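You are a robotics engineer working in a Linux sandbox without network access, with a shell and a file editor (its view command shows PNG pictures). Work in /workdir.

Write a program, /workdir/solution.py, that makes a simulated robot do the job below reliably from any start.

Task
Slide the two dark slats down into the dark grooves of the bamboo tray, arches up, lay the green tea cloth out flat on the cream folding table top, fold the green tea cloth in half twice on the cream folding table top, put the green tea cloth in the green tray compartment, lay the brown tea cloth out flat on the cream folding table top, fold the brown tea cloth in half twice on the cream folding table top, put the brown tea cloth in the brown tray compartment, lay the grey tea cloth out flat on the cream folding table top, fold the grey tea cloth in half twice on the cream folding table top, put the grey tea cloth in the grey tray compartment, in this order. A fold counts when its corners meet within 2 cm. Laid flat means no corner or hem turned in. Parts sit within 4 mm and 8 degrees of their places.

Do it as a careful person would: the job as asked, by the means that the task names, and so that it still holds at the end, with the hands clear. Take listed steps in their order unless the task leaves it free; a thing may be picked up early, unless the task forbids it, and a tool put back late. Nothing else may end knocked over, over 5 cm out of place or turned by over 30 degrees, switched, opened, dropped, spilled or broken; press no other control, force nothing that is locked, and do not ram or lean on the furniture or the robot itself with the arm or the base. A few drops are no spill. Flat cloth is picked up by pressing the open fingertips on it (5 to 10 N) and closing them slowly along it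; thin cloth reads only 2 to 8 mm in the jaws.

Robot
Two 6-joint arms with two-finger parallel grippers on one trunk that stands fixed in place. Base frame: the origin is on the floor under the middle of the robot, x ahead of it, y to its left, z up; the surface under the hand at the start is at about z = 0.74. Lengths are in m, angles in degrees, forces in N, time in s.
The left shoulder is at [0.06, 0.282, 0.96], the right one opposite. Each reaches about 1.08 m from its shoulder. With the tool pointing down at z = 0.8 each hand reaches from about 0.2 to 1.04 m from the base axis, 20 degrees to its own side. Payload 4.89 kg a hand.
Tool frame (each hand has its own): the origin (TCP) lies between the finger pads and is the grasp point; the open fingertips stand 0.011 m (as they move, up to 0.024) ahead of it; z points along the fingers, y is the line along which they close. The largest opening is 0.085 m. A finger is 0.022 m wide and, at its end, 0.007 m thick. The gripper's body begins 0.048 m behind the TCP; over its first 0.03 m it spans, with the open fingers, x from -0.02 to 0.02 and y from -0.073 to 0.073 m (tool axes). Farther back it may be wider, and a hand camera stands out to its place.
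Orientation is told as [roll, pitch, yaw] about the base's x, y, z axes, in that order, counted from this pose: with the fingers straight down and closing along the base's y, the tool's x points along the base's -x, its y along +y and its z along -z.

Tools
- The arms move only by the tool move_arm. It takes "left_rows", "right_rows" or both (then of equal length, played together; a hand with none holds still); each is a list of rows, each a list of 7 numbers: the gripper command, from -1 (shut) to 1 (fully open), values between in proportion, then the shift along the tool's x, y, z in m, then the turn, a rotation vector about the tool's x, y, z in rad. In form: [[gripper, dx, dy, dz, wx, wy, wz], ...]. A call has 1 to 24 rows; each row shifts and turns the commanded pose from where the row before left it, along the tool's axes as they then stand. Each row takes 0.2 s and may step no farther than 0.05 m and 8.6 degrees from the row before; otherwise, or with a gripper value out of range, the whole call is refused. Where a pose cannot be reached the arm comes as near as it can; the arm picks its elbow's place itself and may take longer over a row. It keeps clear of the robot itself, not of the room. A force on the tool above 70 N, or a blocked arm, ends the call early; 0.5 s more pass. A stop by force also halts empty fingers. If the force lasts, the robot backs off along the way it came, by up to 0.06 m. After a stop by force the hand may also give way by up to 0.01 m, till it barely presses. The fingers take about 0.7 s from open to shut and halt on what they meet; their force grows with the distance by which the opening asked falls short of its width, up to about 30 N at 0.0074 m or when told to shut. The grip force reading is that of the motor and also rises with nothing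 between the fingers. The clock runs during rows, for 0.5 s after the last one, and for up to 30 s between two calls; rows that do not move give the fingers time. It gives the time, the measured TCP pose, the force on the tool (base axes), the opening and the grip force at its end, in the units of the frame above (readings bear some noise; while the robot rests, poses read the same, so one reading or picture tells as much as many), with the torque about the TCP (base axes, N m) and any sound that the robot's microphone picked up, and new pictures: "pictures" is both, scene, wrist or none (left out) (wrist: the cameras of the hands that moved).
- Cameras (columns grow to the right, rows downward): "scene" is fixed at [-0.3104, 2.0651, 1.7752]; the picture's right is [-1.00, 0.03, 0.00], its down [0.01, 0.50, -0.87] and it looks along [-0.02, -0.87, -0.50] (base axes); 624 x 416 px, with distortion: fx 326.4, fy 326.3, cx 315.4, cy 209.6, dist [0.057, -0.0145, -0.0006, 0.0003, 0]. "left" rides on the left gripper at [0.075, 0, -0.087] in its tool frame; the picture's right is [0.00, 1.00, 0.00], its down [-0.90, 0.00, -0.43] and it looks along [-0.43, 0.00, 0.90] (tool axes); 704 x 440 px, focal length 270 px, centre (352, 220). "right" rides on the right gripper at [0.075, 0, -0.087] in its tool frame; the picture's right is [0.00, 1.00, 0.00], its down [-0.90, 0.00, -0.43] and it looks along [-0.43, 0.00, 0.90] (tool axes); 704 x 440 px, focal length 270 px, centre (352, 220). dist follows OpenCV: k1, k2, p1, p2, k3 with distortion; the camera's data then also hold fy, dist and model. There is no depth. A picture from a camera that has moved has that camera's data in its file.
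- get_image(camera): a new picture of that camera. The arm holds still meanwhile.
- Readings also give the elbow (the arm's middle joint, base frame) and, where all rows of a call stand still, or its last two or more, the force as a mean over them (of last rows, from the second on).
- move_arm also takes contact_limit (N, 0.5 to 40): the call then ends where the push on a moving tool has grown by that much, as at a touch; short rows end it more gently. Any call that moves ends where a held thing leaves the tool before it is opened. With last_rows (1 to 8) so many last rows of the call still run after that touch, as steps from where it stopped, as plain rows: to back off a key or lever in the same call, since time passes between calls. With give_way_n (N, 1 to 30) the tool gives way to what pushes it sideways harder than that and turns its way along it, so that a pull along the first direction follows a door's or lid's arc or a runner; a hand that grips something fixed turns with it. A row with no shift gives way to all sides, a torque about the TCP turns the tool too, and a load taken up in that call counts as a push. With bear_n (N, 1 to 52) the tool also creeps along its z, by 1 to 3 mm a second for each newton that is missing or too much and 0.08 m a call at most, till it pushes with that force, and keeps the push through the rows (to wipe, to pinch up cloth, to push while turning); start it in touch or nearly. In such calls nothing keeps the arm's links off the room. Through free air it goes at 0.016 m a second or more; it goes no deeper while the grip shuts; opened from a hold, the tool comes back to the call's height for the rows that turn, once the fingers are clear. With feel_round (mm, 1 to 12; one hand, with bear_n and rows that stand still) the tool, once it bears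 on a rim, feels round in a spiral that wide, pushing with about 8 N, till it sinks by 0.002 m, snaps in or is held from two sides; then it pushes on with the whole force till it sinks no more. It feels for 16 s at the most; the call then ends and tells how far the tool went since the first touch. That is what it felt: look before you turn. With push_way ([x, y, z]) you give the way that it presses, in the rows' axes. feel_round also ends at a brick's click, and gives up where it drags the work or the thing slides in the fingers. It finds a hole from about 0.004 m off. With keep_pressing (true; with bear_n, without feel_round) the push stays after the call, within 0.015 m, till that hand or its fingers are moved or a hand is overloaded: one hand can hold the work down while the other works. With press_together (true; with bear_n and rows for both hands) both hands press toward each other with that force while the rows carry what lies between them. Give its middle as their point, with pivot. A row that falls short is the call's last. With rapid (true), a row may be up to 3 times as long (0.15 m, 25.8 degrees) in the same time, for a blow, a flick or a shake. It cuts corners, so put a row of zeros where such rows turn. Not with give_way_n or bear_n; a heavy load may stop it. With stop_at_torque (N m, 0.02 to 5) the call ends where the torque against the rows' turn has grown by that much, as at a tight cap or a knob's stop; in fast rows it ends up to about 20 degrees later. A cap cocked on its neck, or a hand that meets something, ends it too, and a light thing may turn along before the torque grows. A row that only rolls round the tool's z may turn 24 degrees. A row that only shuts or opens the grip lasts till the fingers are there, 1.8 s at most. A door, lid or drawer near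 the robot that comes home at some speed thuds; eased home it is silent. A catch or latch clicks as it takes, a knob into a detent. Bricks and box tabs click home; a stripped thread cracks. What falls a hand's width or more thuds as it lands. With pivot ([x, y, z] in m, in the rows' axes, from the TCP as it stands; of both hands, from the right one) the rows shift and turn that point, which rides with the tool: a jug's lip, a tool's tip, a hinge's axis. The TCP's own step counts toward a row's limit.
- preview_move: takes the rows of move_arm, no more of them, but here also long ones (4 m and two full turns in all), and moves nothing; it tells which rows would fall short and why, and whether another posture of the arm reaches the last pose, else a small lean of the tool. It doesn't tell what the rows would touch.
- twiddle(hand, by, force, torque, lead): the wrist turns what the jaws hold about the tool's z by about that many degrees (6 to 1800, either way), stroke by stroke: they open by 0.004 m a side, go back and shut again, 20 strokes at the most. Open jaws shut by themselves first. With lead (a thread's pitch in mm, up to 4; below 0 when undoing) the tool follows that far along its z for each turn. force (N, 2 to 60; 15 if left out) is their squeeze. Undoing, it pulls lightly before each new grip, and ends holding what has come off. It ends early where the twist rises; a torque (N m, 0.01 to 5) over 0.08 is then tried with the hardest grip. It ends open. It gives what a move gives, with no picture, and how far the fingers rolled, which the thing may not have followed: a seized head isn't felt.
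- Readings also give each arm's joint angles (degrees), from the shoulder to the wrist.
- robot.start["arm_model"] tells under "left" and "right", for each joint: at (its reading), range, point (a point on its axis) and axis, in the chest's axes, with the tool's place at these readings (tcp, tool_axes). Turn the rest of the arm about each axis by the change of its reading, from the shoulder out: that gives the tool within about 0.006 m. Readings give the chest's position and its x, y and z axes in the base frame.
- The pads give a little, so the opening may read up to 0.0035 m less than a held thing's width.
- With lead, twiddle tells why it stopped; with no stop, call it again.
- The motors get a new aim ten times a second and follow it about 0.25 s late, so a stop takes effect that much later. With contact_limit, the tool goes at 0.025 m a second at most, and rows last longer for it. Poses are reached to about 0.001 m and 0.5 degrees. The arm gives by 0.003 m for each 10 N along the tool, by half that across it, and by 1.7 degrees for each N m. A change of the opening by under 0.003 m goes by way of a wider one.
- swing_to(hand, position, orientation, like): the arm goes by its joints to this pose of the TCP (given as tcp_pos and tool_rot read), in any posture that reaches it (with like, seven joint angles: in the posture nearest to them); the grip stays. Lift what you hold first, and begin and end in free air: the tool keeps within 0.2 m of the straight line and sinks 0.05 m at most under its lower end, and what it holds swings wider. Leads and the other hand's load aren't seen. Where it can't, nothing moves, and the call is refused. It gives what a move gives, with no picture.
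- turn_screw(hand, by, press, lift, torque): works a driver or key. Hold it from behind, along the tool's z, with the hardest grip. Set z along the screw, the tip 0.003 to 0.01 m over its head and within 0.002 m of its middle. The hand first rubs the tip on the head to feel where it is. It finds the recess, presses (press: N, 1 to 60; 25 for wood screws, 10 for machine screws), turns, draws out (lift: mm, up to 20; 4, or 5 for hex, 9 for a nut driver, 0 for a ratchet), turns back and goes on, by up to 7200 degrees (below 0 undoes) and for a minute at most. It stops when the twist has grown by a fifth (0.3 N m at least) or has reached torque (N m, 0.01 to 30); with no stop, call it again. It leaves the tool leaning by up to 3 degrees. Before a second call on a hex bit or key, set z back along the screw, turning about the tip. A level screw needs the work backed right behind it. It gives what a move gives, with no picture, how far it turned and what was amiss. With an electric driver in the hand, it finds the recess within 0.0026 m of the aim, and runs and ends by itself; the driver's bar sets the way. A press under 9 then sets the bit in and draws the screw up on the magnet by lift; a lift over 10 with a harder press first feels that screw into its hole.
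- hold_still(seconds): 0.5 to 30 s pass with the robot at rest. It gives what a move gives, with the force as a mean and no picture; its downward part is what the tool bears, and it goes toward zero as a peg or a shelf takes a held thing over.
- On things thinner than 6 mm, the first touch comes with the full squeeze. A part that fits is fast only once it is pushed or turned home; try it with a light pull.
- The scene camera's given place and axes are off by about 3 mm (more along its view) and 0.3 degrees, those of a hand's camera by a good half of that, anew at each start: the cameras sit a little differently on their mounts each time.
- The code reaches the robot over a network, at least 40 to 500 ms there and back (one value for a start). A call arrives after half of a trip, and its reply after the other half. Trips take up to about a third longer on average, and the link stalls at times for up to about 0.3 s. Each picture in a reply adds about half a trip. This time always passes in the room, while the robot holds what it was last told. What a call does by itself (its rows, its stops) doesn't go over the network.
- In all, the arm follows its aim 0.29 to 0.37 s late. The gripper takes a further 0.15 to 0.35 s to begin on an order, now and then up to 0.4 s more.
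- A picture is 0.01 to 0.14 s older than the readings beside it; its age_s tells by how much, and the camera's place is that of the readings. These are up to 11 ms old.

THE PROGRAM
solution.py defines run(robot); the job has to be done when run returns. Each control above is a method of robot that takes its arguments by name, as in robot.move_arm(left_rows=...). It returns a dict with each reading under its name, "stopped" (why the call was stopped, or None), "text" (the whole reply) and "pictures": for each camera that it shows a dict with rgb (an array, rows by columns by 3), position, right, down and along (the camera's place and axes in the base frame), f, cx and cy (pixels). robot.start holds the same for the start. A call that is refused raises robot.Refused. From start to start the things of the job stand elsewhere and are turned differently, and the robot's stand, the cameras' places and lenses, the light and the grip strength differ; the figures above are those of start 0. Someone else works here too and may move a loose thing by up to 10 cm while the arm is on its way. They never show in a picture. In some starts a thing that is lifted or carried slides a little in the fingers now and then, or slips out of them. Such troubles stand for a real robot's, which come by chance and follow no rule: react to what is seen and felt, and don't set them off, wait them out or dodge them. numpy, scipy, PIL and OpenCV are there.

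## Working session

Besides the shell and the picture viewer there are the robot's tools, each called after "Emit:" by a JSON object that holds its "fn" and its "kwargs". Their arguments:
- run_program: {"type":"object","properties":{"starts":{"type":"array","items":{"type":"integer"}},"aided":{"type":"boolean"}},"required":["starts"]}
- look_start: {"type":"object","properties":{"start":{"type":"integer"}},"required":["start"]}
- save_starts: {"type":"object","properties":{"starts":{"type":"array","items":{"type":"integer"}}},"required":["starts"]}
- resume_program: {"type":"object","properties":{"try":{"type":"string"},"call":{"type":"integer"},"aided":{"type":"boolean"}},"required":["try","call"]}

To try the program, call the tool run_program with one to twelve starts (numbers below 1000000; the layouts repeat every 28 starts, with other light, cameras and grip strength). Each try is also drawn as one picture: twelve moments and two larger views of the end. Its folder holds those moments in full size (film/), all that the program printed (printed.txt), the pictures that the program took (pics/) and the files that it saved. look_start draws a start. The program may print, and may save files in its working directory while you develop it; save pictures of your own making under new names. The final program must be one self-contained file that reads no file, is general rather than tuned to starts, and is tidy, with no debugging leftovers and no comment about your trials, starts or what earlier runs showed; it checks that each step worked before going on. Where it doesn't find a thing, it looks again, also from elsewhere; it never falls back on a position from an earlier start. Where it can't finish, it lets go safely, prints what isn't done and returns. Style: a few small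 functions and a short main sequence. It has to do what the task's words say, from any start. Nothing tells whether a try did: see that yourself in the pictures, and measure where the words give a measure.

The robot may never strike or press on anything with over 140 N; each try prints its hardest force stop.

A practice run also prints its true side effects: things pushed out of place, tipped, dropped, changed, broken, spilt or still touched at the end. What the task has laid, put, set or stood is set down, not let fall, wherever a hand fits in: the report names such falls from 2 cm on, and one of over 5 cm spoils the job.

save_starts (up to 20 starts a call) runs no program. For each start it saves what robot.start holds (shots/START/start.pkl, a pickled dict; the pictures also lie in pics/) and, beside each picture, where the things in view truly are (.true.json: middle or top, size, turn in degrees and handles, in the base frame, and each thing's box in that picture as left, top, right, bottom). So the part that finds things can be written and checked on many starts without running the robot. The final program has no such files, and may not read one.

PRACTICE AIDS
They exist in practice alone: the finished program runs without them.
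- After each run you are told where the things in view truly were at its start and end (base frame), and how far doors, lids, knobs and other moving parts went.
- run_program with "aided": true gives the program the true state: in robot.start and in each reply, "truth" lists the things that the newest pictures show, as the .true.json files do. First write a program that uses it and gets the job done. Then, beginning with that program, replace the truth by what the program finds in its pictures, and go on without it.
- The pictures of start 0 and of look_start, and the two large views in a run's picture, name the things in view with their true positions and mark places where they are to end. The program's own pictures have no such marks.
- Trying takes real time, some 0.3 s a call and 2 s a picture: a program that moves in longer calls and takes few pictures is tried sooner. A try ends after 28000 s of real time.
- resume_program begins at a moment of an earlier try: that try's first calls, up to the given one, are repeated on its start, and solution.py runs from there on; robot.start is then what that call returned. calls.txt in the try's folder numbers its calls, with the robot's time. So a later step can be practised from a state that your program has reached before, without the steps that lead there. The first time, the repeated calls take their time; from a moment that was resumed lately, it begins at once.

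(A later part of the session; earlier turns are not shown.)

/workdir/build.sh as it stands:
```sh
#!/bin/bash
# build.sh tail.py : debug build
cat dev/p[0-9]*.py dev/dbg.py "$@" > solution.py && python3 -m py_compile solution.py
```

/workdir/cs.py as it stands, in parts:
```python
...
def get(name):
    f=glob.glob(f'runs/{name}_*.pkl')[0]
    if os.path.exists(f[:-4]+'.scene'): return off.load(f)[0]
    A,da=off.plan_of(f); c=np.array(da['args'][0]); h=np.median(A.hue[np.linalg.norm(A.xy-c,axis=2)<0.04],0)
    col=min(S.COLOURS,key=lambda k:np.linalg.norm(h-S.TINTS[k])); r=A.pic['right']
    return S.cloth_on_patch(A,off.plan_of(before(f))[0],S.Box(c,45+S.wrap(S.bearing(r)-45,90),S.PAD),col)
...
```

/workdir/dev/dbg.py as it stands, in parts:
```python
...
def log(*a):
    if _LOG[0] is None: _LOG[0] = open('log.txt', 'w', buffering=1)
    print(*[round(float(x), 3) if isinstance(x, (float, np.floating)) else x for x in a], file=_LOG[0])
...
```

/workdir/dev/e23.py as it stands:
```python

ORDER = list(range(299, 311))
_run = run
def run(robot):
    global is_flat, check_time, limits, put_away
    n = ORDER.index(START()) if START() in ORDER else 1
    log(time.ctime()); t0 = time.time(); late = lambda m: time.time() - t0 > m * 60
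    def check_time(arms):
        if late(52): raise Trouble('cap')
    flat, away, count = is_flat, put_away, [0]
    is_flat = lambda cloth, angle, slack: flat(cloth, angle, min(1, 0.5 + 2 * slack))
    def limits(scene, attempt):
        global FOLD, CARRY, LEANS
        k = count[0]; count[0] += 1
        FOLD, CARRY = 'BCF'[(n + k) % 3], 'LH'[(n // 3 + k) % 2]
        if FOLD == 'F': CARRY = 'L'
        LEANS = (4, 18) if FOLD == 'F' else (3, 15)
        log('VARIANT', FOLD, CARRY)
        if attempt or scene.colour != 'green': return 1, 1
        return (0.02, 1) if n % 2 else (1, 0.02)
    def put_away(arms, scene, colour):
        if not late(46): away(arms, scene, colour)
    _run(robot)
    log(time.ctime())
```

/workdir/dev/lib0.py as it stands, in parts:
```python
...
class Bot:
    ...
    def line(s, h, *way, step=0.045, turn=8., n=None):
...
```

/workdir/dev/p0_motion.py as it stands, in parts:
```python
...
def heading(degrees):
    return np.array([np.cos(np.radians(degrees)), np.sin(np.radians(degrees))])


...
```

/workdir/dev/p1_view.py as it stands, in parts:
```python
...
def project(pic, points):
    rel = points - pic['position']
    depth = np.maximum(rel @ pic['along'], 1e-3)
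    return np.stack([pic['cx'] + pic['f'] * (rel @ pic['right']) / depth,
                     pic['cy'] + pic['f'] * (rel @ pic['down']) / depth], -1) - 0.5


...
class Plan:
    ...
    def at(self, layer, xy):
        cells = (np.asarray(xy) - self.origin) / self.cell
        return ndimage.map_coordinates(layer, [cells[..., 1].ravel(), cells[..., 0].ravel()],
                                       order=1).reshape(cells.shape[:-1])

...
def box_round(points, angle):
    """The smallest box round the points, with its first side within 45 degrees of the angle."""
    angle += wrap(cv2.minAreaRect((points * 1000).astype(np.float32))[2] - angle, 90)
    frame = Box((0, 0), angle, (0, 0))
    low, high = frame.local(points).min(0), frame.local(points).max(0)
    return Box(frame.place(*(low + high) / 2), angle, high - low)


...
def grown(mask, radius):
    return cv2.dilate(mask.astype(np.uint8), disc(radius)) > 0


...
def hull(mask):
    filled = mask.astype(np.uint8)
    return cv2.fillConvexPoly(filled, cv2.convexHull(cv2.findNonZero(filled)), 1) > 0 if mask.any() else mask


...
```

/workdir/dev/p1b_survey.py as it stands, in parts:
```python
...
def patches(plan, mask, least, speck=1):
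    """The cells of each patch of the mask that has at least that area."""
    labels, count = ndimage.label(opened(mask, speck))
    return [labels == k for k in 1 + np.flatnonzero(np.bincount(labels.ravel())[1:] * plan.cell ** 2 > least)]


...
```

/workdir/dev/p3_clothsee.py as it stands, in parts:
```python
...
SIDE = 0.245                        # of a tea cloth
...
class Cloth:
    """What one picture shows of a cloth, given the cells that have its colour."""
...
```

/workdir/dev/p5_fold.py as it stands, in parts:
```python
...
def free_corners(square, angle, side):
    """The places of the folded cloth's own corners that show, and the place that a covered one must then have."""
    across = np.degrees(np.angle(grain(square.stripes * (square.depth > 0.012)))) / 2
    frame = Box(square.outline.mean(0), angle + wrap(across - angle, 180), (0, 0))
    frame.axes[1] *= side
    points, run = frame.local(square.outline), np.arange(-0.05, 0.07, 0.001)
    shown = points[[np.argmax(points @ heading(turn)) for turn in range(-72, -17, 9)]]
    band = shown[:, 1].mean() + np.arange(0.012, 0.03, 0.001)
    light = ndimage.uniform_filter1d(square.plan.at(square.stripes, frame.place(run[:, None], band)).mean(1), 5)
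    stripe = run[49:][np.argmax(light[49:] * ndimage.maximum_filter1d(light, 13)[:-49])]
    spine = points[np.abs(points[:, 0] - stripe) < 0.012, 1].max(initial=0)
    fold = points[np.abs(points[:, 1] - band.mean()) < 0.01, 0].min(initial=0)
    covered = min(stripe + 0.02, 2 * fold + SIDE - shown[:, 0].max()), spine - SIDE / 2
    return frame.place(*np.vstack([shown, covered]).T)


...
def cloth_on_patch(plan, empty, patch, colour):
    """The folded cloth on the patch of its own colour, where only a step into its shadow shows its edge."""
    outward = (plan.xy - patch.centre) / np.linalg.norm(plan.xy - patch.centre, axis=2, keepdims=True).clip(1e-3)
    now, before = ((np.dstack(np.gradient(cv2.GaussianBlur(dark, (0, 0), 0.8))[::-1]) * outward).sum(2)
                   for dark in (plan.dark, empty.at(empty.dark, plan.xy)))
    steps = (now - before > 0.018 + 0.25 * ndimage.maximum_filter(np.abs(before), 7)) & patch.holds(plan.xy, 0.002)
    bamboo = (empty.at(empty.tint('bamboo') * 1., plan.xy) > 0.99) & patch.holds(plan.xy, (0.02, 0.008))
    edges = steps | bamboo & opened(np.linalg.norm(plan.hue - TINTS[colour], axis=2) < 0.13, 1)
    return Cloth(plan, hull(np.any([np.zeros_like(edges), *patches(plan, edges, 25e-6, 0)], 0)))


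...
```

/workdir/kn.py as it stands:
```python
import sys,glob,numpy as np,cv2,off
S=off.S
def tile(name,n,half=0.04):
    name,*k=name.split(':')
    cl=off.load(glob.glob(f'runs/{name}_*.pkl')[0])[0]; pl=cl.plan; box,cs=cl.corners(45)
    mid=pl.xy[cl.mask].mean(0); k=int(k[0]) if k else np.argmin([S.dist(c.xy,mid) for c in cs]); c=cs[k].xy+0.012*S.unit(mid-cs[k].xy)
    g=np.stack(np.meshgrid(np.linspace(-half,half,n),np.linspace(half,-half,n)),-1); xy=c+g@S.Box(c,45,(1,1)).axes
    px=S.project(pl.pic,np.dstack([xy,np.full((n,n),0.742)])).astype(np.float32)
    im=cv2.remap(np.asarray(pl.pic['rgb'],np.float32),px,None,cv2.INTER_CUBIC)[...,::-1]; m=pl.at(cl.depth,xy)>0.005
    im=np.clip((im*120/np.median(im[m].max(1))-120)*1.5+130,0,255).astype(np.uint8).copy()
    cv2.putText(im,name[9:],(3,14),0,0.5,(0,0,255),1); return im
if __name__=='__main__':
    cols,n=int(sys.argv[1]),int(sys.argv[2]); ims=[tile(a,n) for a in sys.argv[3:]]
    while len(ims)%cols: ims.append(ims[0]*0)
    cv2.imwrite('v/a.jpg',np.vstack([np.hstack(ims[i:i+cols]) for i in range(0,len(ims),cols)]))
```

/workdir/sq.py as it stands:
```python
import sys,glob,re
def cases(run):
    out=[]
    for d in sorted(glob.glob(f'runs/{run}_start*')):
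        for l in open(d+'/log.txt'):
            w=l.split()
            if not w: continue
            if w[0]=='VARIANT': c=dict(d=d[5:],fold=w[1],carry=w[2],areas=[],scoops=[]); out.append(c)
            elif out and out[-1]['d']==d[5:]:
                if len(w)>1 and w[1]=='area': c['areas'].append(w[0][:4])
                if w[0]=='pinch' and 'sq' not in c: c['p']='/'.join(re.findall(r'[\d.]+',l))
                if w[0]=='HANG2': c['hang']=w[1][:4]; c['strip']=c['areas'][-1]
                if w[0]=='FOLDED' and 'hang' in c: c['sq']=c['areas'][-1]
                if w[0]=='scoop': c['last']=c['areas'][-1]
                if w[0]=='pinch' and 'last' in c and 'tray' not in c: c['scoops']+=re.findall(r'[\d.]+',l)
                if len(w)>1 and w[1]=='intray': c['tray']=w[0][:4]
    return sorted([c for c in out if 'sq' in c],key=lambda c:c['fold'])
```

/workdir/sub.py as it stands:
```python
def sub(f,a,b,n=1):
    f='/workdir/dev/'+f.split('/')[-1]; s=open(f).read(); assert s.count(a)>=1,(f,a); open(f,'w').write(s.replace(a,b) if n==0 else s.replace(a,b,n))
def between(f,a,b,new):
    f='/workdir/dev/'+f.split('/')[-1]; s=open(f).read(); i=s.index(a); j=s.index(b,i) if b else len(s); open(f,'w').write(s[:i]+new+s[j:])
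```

View /workdir/v/a.jpg

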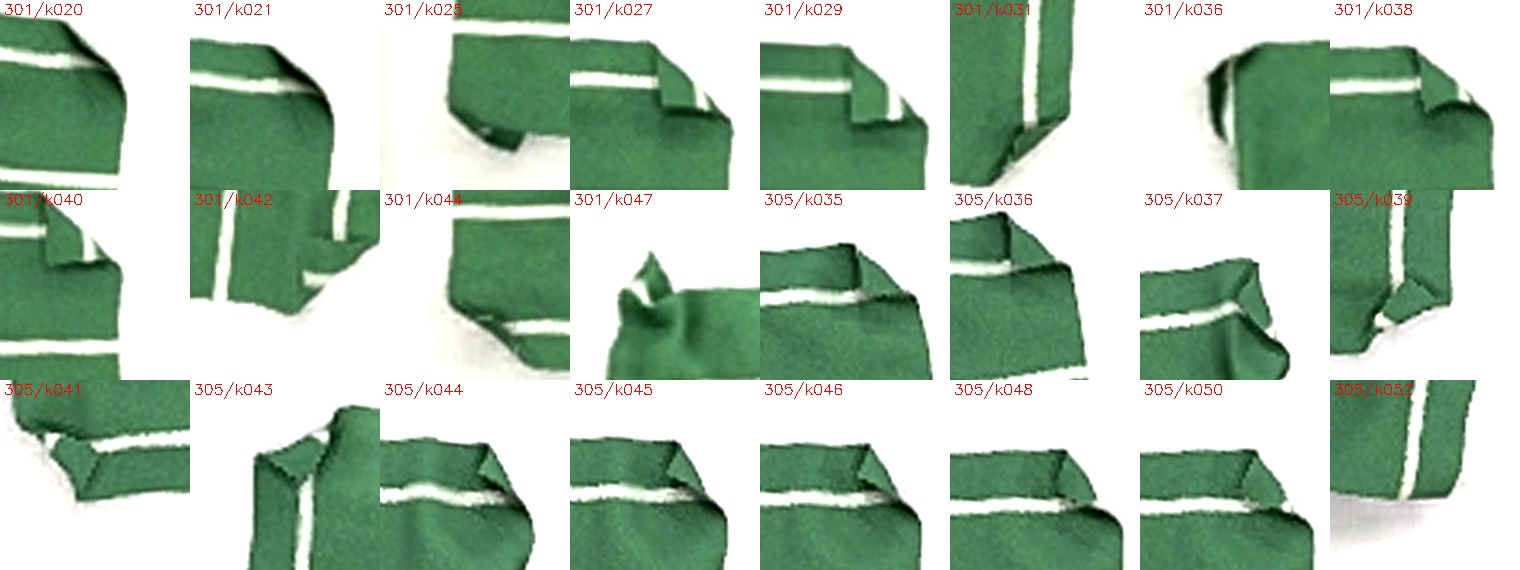

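```bash
cd /workdir; rm -f v/a.jpg; python3 - <<'E'
import glob,os
N=[];eps=[]
for d in sorted(glob.glob('runs/02[2478]_start*')):
    L=[l.split() for l in open(d+'/log.txt') if l.strip() and not l.startswith('  #')]
    cur=[];lifts=0;last=None
    for i,w in enumerate(L):
        if len(w)>2 and w[1]=='area': last=(w[0][:4],float(w[2]))
        if w[0] in('pair','single'):
            lifts+=1
            if last[1]>0.9: cur.append(last[0])
        if w[0]=='FLAT' or i==len(L)-1:
            if lifts: eps.append((lifts,len(cur),w[0]=='FLAT'))
            if d[-3:] not in('301','305'): N+=[f'{d[5:]}/{k}' for k in (cur if len(cur)<4 else cur[::2])]
            cur=[];lifts=0
print(len(eps),sorted(e[0] for e in eps if e[2])); print(sorted(e for e in eps if e[0]>4)); print(len(N))
os.system('python3 kn.py 12 130 '+' '.join(N[-72:]))
E
```

```text
120 [2, 2, 2, 2, 2, 2, 2, 2, 2, 2, 2, 2, 2, 2, 2, 2, 2, 2, 2, 2, 2, 2, 2, 2, 2, 2, 2, 2, 2, 2, 2, 2, 2, 2, 2, 2, 2, 2, 2, 2, 2, 2, 2, 2, 2, 2, 2, 2, 2, 2, 2, 3, 3, 3, 3, 3, 3, 3, 3, 3, 3, 3, 3, 3, 3, 3, 3, 3, 3, 3, 3, 3, 3, 3, 3, 3, 3, 3, 4, 4, 4, 4, 4, 4, 4, 4, 4, 5, 5, 5, 5, 5, 5, 6, 6, 6, 7, 8, 9, 9, 9, 10, 11, 16, 18]
[(5, 0, True), (5, 1, True), (5, 1, True), (5, 2, True), (5, 3, True), (5, 3, True), (6, 0, True), (6, 2, True), (6, 3, True), (7, 0, False), (7, 0, False), (7, 2, True), (8, 6, True), (9, 0, True), (9, 1, True), (9, 6, True), (10, 2, True), (11, 1, True), (12, 0, False), (12, 6, False), (15, 8, False), (16, 0, False), (16, 7, False), (16, 9, True), (17, 0, False), (17, 3, False), (18, 11, True)]
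90
```

View /workdir/v/a.jpg

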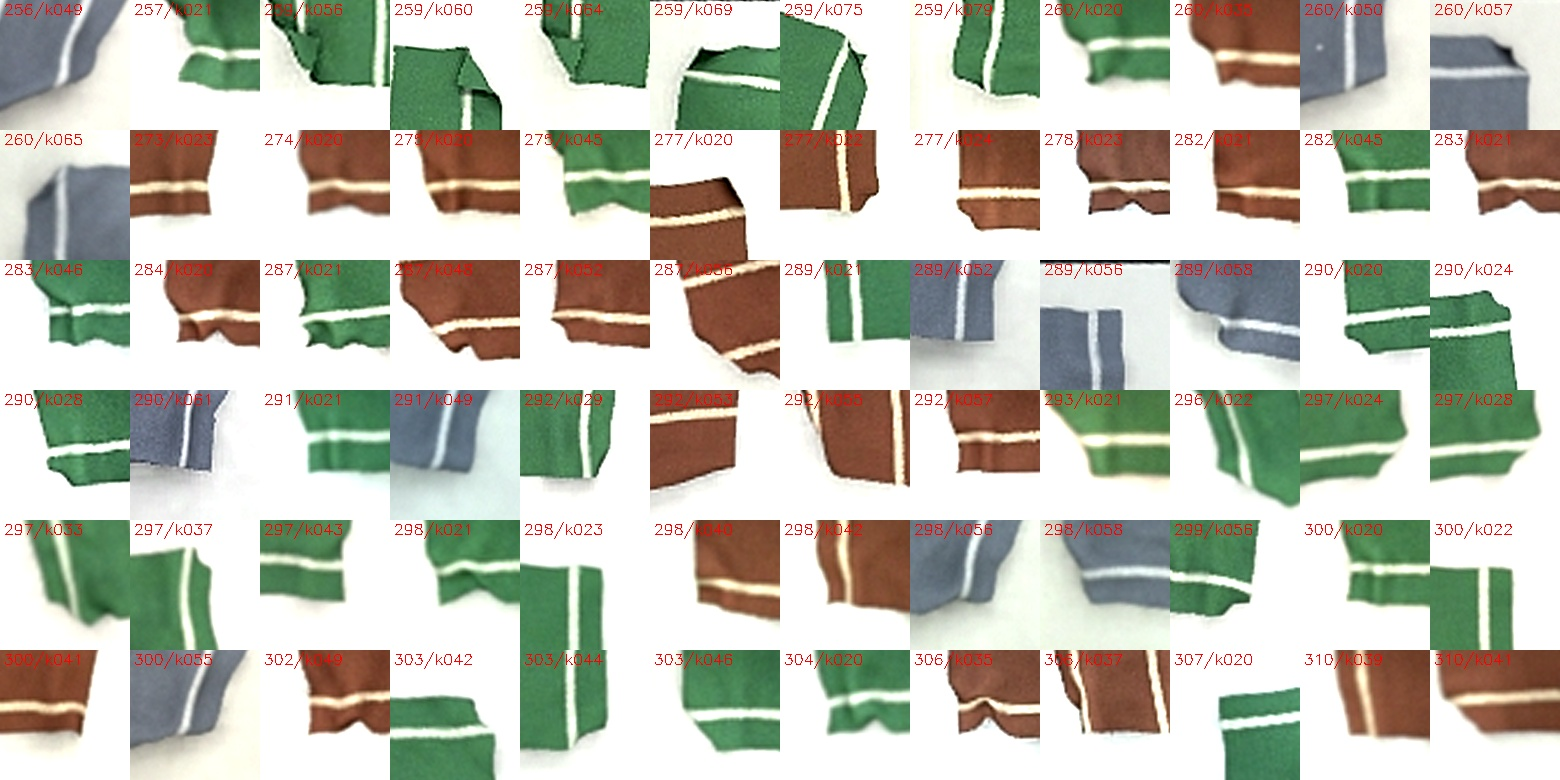

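```bash
cd /workdir; python3 - <<'E'
from sub import *
f='p5_fold.py'
sub(f,"2 * fold + SIDE - shown[:, 0].max()), spine - SIDE / 2","2 * fold + SIDE + 0.01 - shown[:, 0].max()), spine - SIDE / 2 - 0.002")
sub(f,"    return Cloth(plan, hull(np.any([np.zeros_like(edges), *patches(plan, edges, 25e-6, 0)], 0)))","    return Cloth(plan, ~grown(~hull(np.any([np.zeros_like(edges), *patches(plan, edges, 25e-6, 0)], 0)), 1))")
E
./build.sh dev/e23.py; cat > cz.py <<'E'
import cs,numpy as np,cv2
S=cs.S
def tile(name,n,half=0.035):
    name,*o=name.split(':'); angle,side={'':(45,1),'B':(135,-1),'F':(-45,1),'b':(45,-1)}[''.join(o[:1])]
    cl=cs.get(name); pl=cl.plan; P=S.free_corners(cl,angle,side); ax=np.array([S.heading(angle),side*S.heading(angle+90)]); c=S.box_round(cl.outline,45).centre+[0.048,-0.048]@ax
    g=np.stack(np.meshgrid(np.linspace(-half,half,n),np.linspace(half,-half,n)),-1); xy=c+g@ax
    q=S.project(pl.pic,np.dstack([xy,np.full((n,n),0.74+pl.height)])).astype(np.float32)
    im=cv2.remap(np.asarray(pl.pic['rgb'],np.float32),q,None,cv2.INTER_CUBIC)[...,::-1]; m=pl.at(cl.depth,xy)>0.002
    im=np.clip((im*130/np.median(im[m].max(1))-130)*1.7+165,0,255).astype(np.uint8).copy()
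    px=lambda p:(int(round((((p-c)@ax[0])/half+1)*(n-1)/2)),int(round((1-((p-c)@ax[1])/half)*(n-1)/2)))
    for p in P[:-1]: cv2.circle(im,px(p),2,(0,255,255),1)
    cv2.circle(im,px(P[-1]),3,(255,0,0),1); cv2.line(im,(5,n-5),(5+int(0.01/half*n),n-5),(255,0,255),2)
    s=np.linalg.norm(P[:,None]-P,axis=2).max()*1000
    cv2.putText(im,f'{name[9:]} {s:.0f}',(3,14),0,0.5,(0,0,0),2); return im
def sheet(names,cols,n):
    ims=[tile(a,n) for a in names]
    while len(ims)%cols: ims.append(ims[0]*0)
    cv2.imwrite('v/a.jpg',np.vstack([np.hstack(ims[i:i+cols]) for i in range(0,len(ims),cols)]))
E
rm -f v/a.jpg; python3 - <<'E'
import sq,cz
N=[]
for c in sorted([c for c in sq.cases('028') if 'tray' in c and c['fold']!='F'],key=lambda c:c['carry']):
    N+=[f"{c['d']}/{c['last']}:{'b' if c['carry']=='L' else 'B'}",f"{c['d']}/{c['tray']}:b"]
cz.sheet(N,8,196)
E
```

```text
(no output)
```

View /workdir/v/a.jpg

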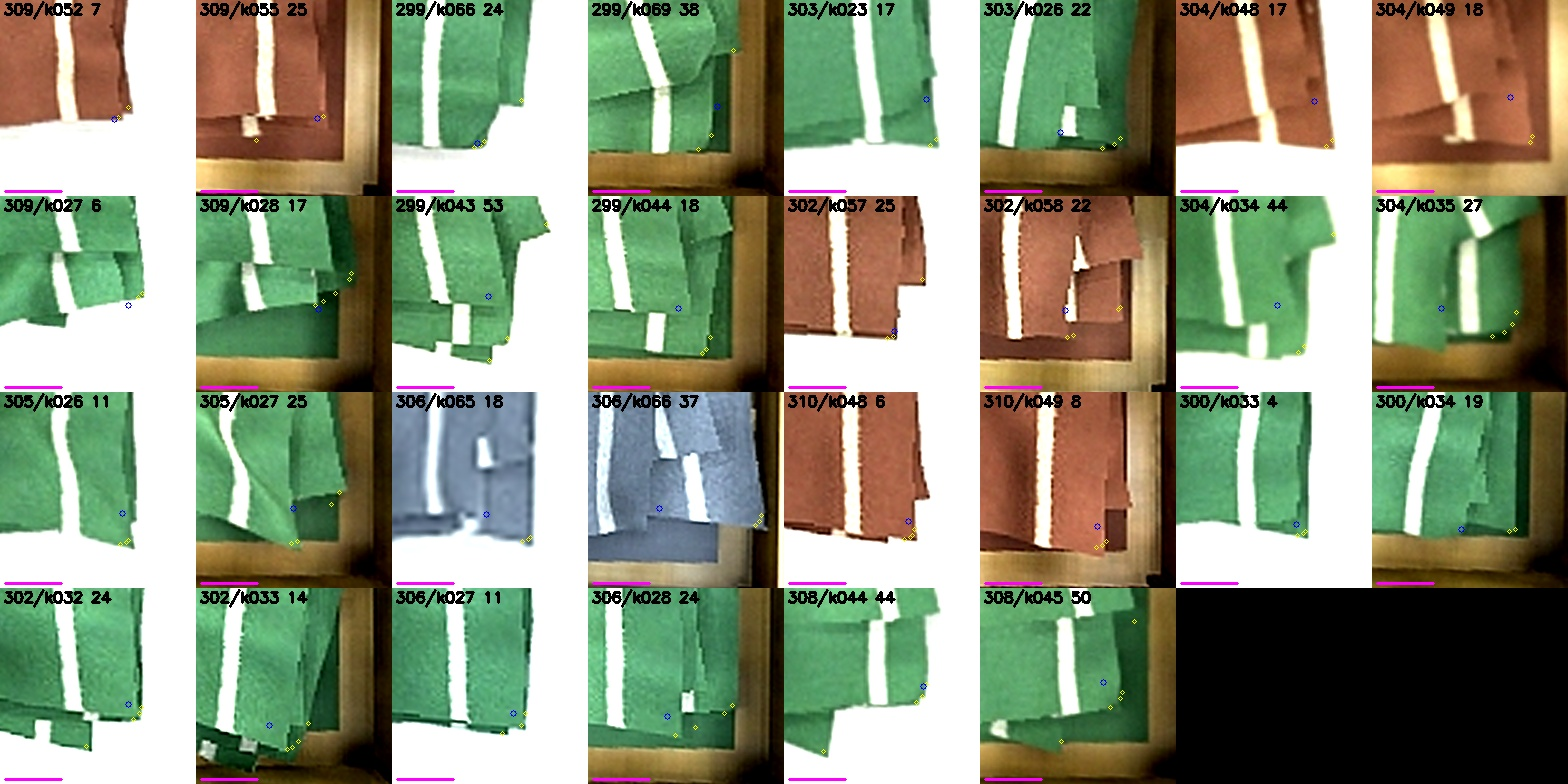

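```bash
cd /workdir; for r in 027 028; do for d in runs/${r}_start*; do echo $d $(grep -E "^Tue" $d/log.txt | cut -c12-19) $(grep -E "^  #" $d/log.txt | tail -1 | awk '{print $2}') $(stat -c %y $d/film.png 2>/dev/null | cut -c12-19); done; done; grep -n "OPENOUT" -A9 runs/028_start303/log.txt | cut -c1-150; grep -n "empty" -A7 runs/028_start306/log.txt | head -9 | cut -c1-150
```

```text
runs/027_start287 08:23:40 09:19:38 t1120 00:00:00
runs/027_start288 08:22:52 09:11:32 t987 00:00:00
runs/027_start289 08:23:37 09:17:54 t1051 00:00:00
runs/027_start290 08:22:52 09:18:52 t1106 00:00:00
runs/027_start291 08:22:53 09:09:43 t976 00:00:00
runs/027_start292 08:22:51 09:16:58 t1034 00:00:00
runs/027_start293 08:23:36 09:15:06 t1012 00:00:00
runs/027_start294 08:24:30 09:12:47 t892 00:00:00
runs/027_start295 08:23:39 09:05:40 t896 00:00:00
runs/027_start296 08:24:22 09:19:36 t1077 00:00:00
runs/027_start297 08:24:25 09:19:13 t1053 00:00:00
runs/027_start298 08:24:26 09:15:20 t1011 00:00:00
runs/028_start299 12:57:00 13:55:41 t1002 00:00:00
runs/028_start300 12:57:51 13:50:38 t868 00:00:00
runs/028_start301 12:56:06 13:48:28 t896 00:00:00
runs/028_start302 12:57:47 13:55:13 t979 00:00:00
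runs/028_start303 12:57:47 13:51:25 t827 00:00:00
runs/028_start304 12:57:45 13:50:43 t843 00:00:00
runs/028_start305 12:56:07 13:50:16 t868 00:00:00
runs/028_start306 12:56:54 13:55:15 t972 00:00:00
runs/028_start307 12:56:06 13:48:58 t765 00:00:00
runs/028_start308 12:56:53 13:52:25 t872 00:00:00
runs/028_start309 12:56:06 13:48:44 t863 00:00:00
runs/028_start310 12:56:54 13:50:06 t834 00:00:00
194:OPENOUT
195-  #162 t296 n8 2.4/2s R 0.543 -0.068 h0.070 y-44 l0 w30.2
196-  #163 t297 n3 1.4/2s R 0.542 -0.067 h0.015 y-44 l0 w30.2
197-  #164 t301 n13 3.5/20s R 0.542 -0.067 h0.012 y-44 l0 e[ 0  1 -3] w6.4 F[0.9 1.  5.3]
198-  #165 t303 n2 1.8/13s R 0.543 -0.067 h0.036 y-44 l0 w3.4
199-pinch {'right': 3.4}
200-  #166 t306 n15 3.8/17s R 0.841 -0.110 h0.379 y-17 l9 e[ 0 -3 -3] w3.4
201-  #167 t311 n21 5.0/24s R 0.669 0.193 h0.009 y-18 l0 e[-1  1  3] w3.4 F[-1.1  0.1  3.7]
202-  #168 t313 n4 1.6/5s R 0.669 0.193 h0.009 y-18 l0 w34.6
203-  #169 t314 n3 1.4/4s L 0.733 0.354 h0.220 y-135 l0 w85.3 R 0.667 0.189 h0.112 y-17 l0 e[-2 -3  2] w34.6
178:k026_right empty
179-  #151 t292 n8 2.8/2s R 0.608 0.111 h0.069 y134 l0 w70.1
180-  #152 t294 n3 1.5/3s R 0.609 0.111 h0.000 y134 l0 w70.1
181-  #153 t296 n8 2.5/9s R 0.609 0.111 h-0.004 y134 l0 e[ 0  0 -5] w70.9 F[-0.5 -0.6  4.2]
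182-  #154 t302 n24 5.9/24s R 0.680 0.017 h-0.004 y46 l0 w70.9 F[-0.4  0.   3.5]
183-  #155 t304 n3 1.4/4s L 0.725 0.343 h0.221 y-134 l0 w85.4 R 0.680 0.017 h0.108 y45 l1 w70.4
184-  #156 t305 n4 1.7/3s L 0.729 0.344 h0.220 y-134 l0 w85.4 R 0.718 0.056 h0.155 y46 l10 e[ 0  0 -3] w85.3
185-k027_right area 0.272
--
```

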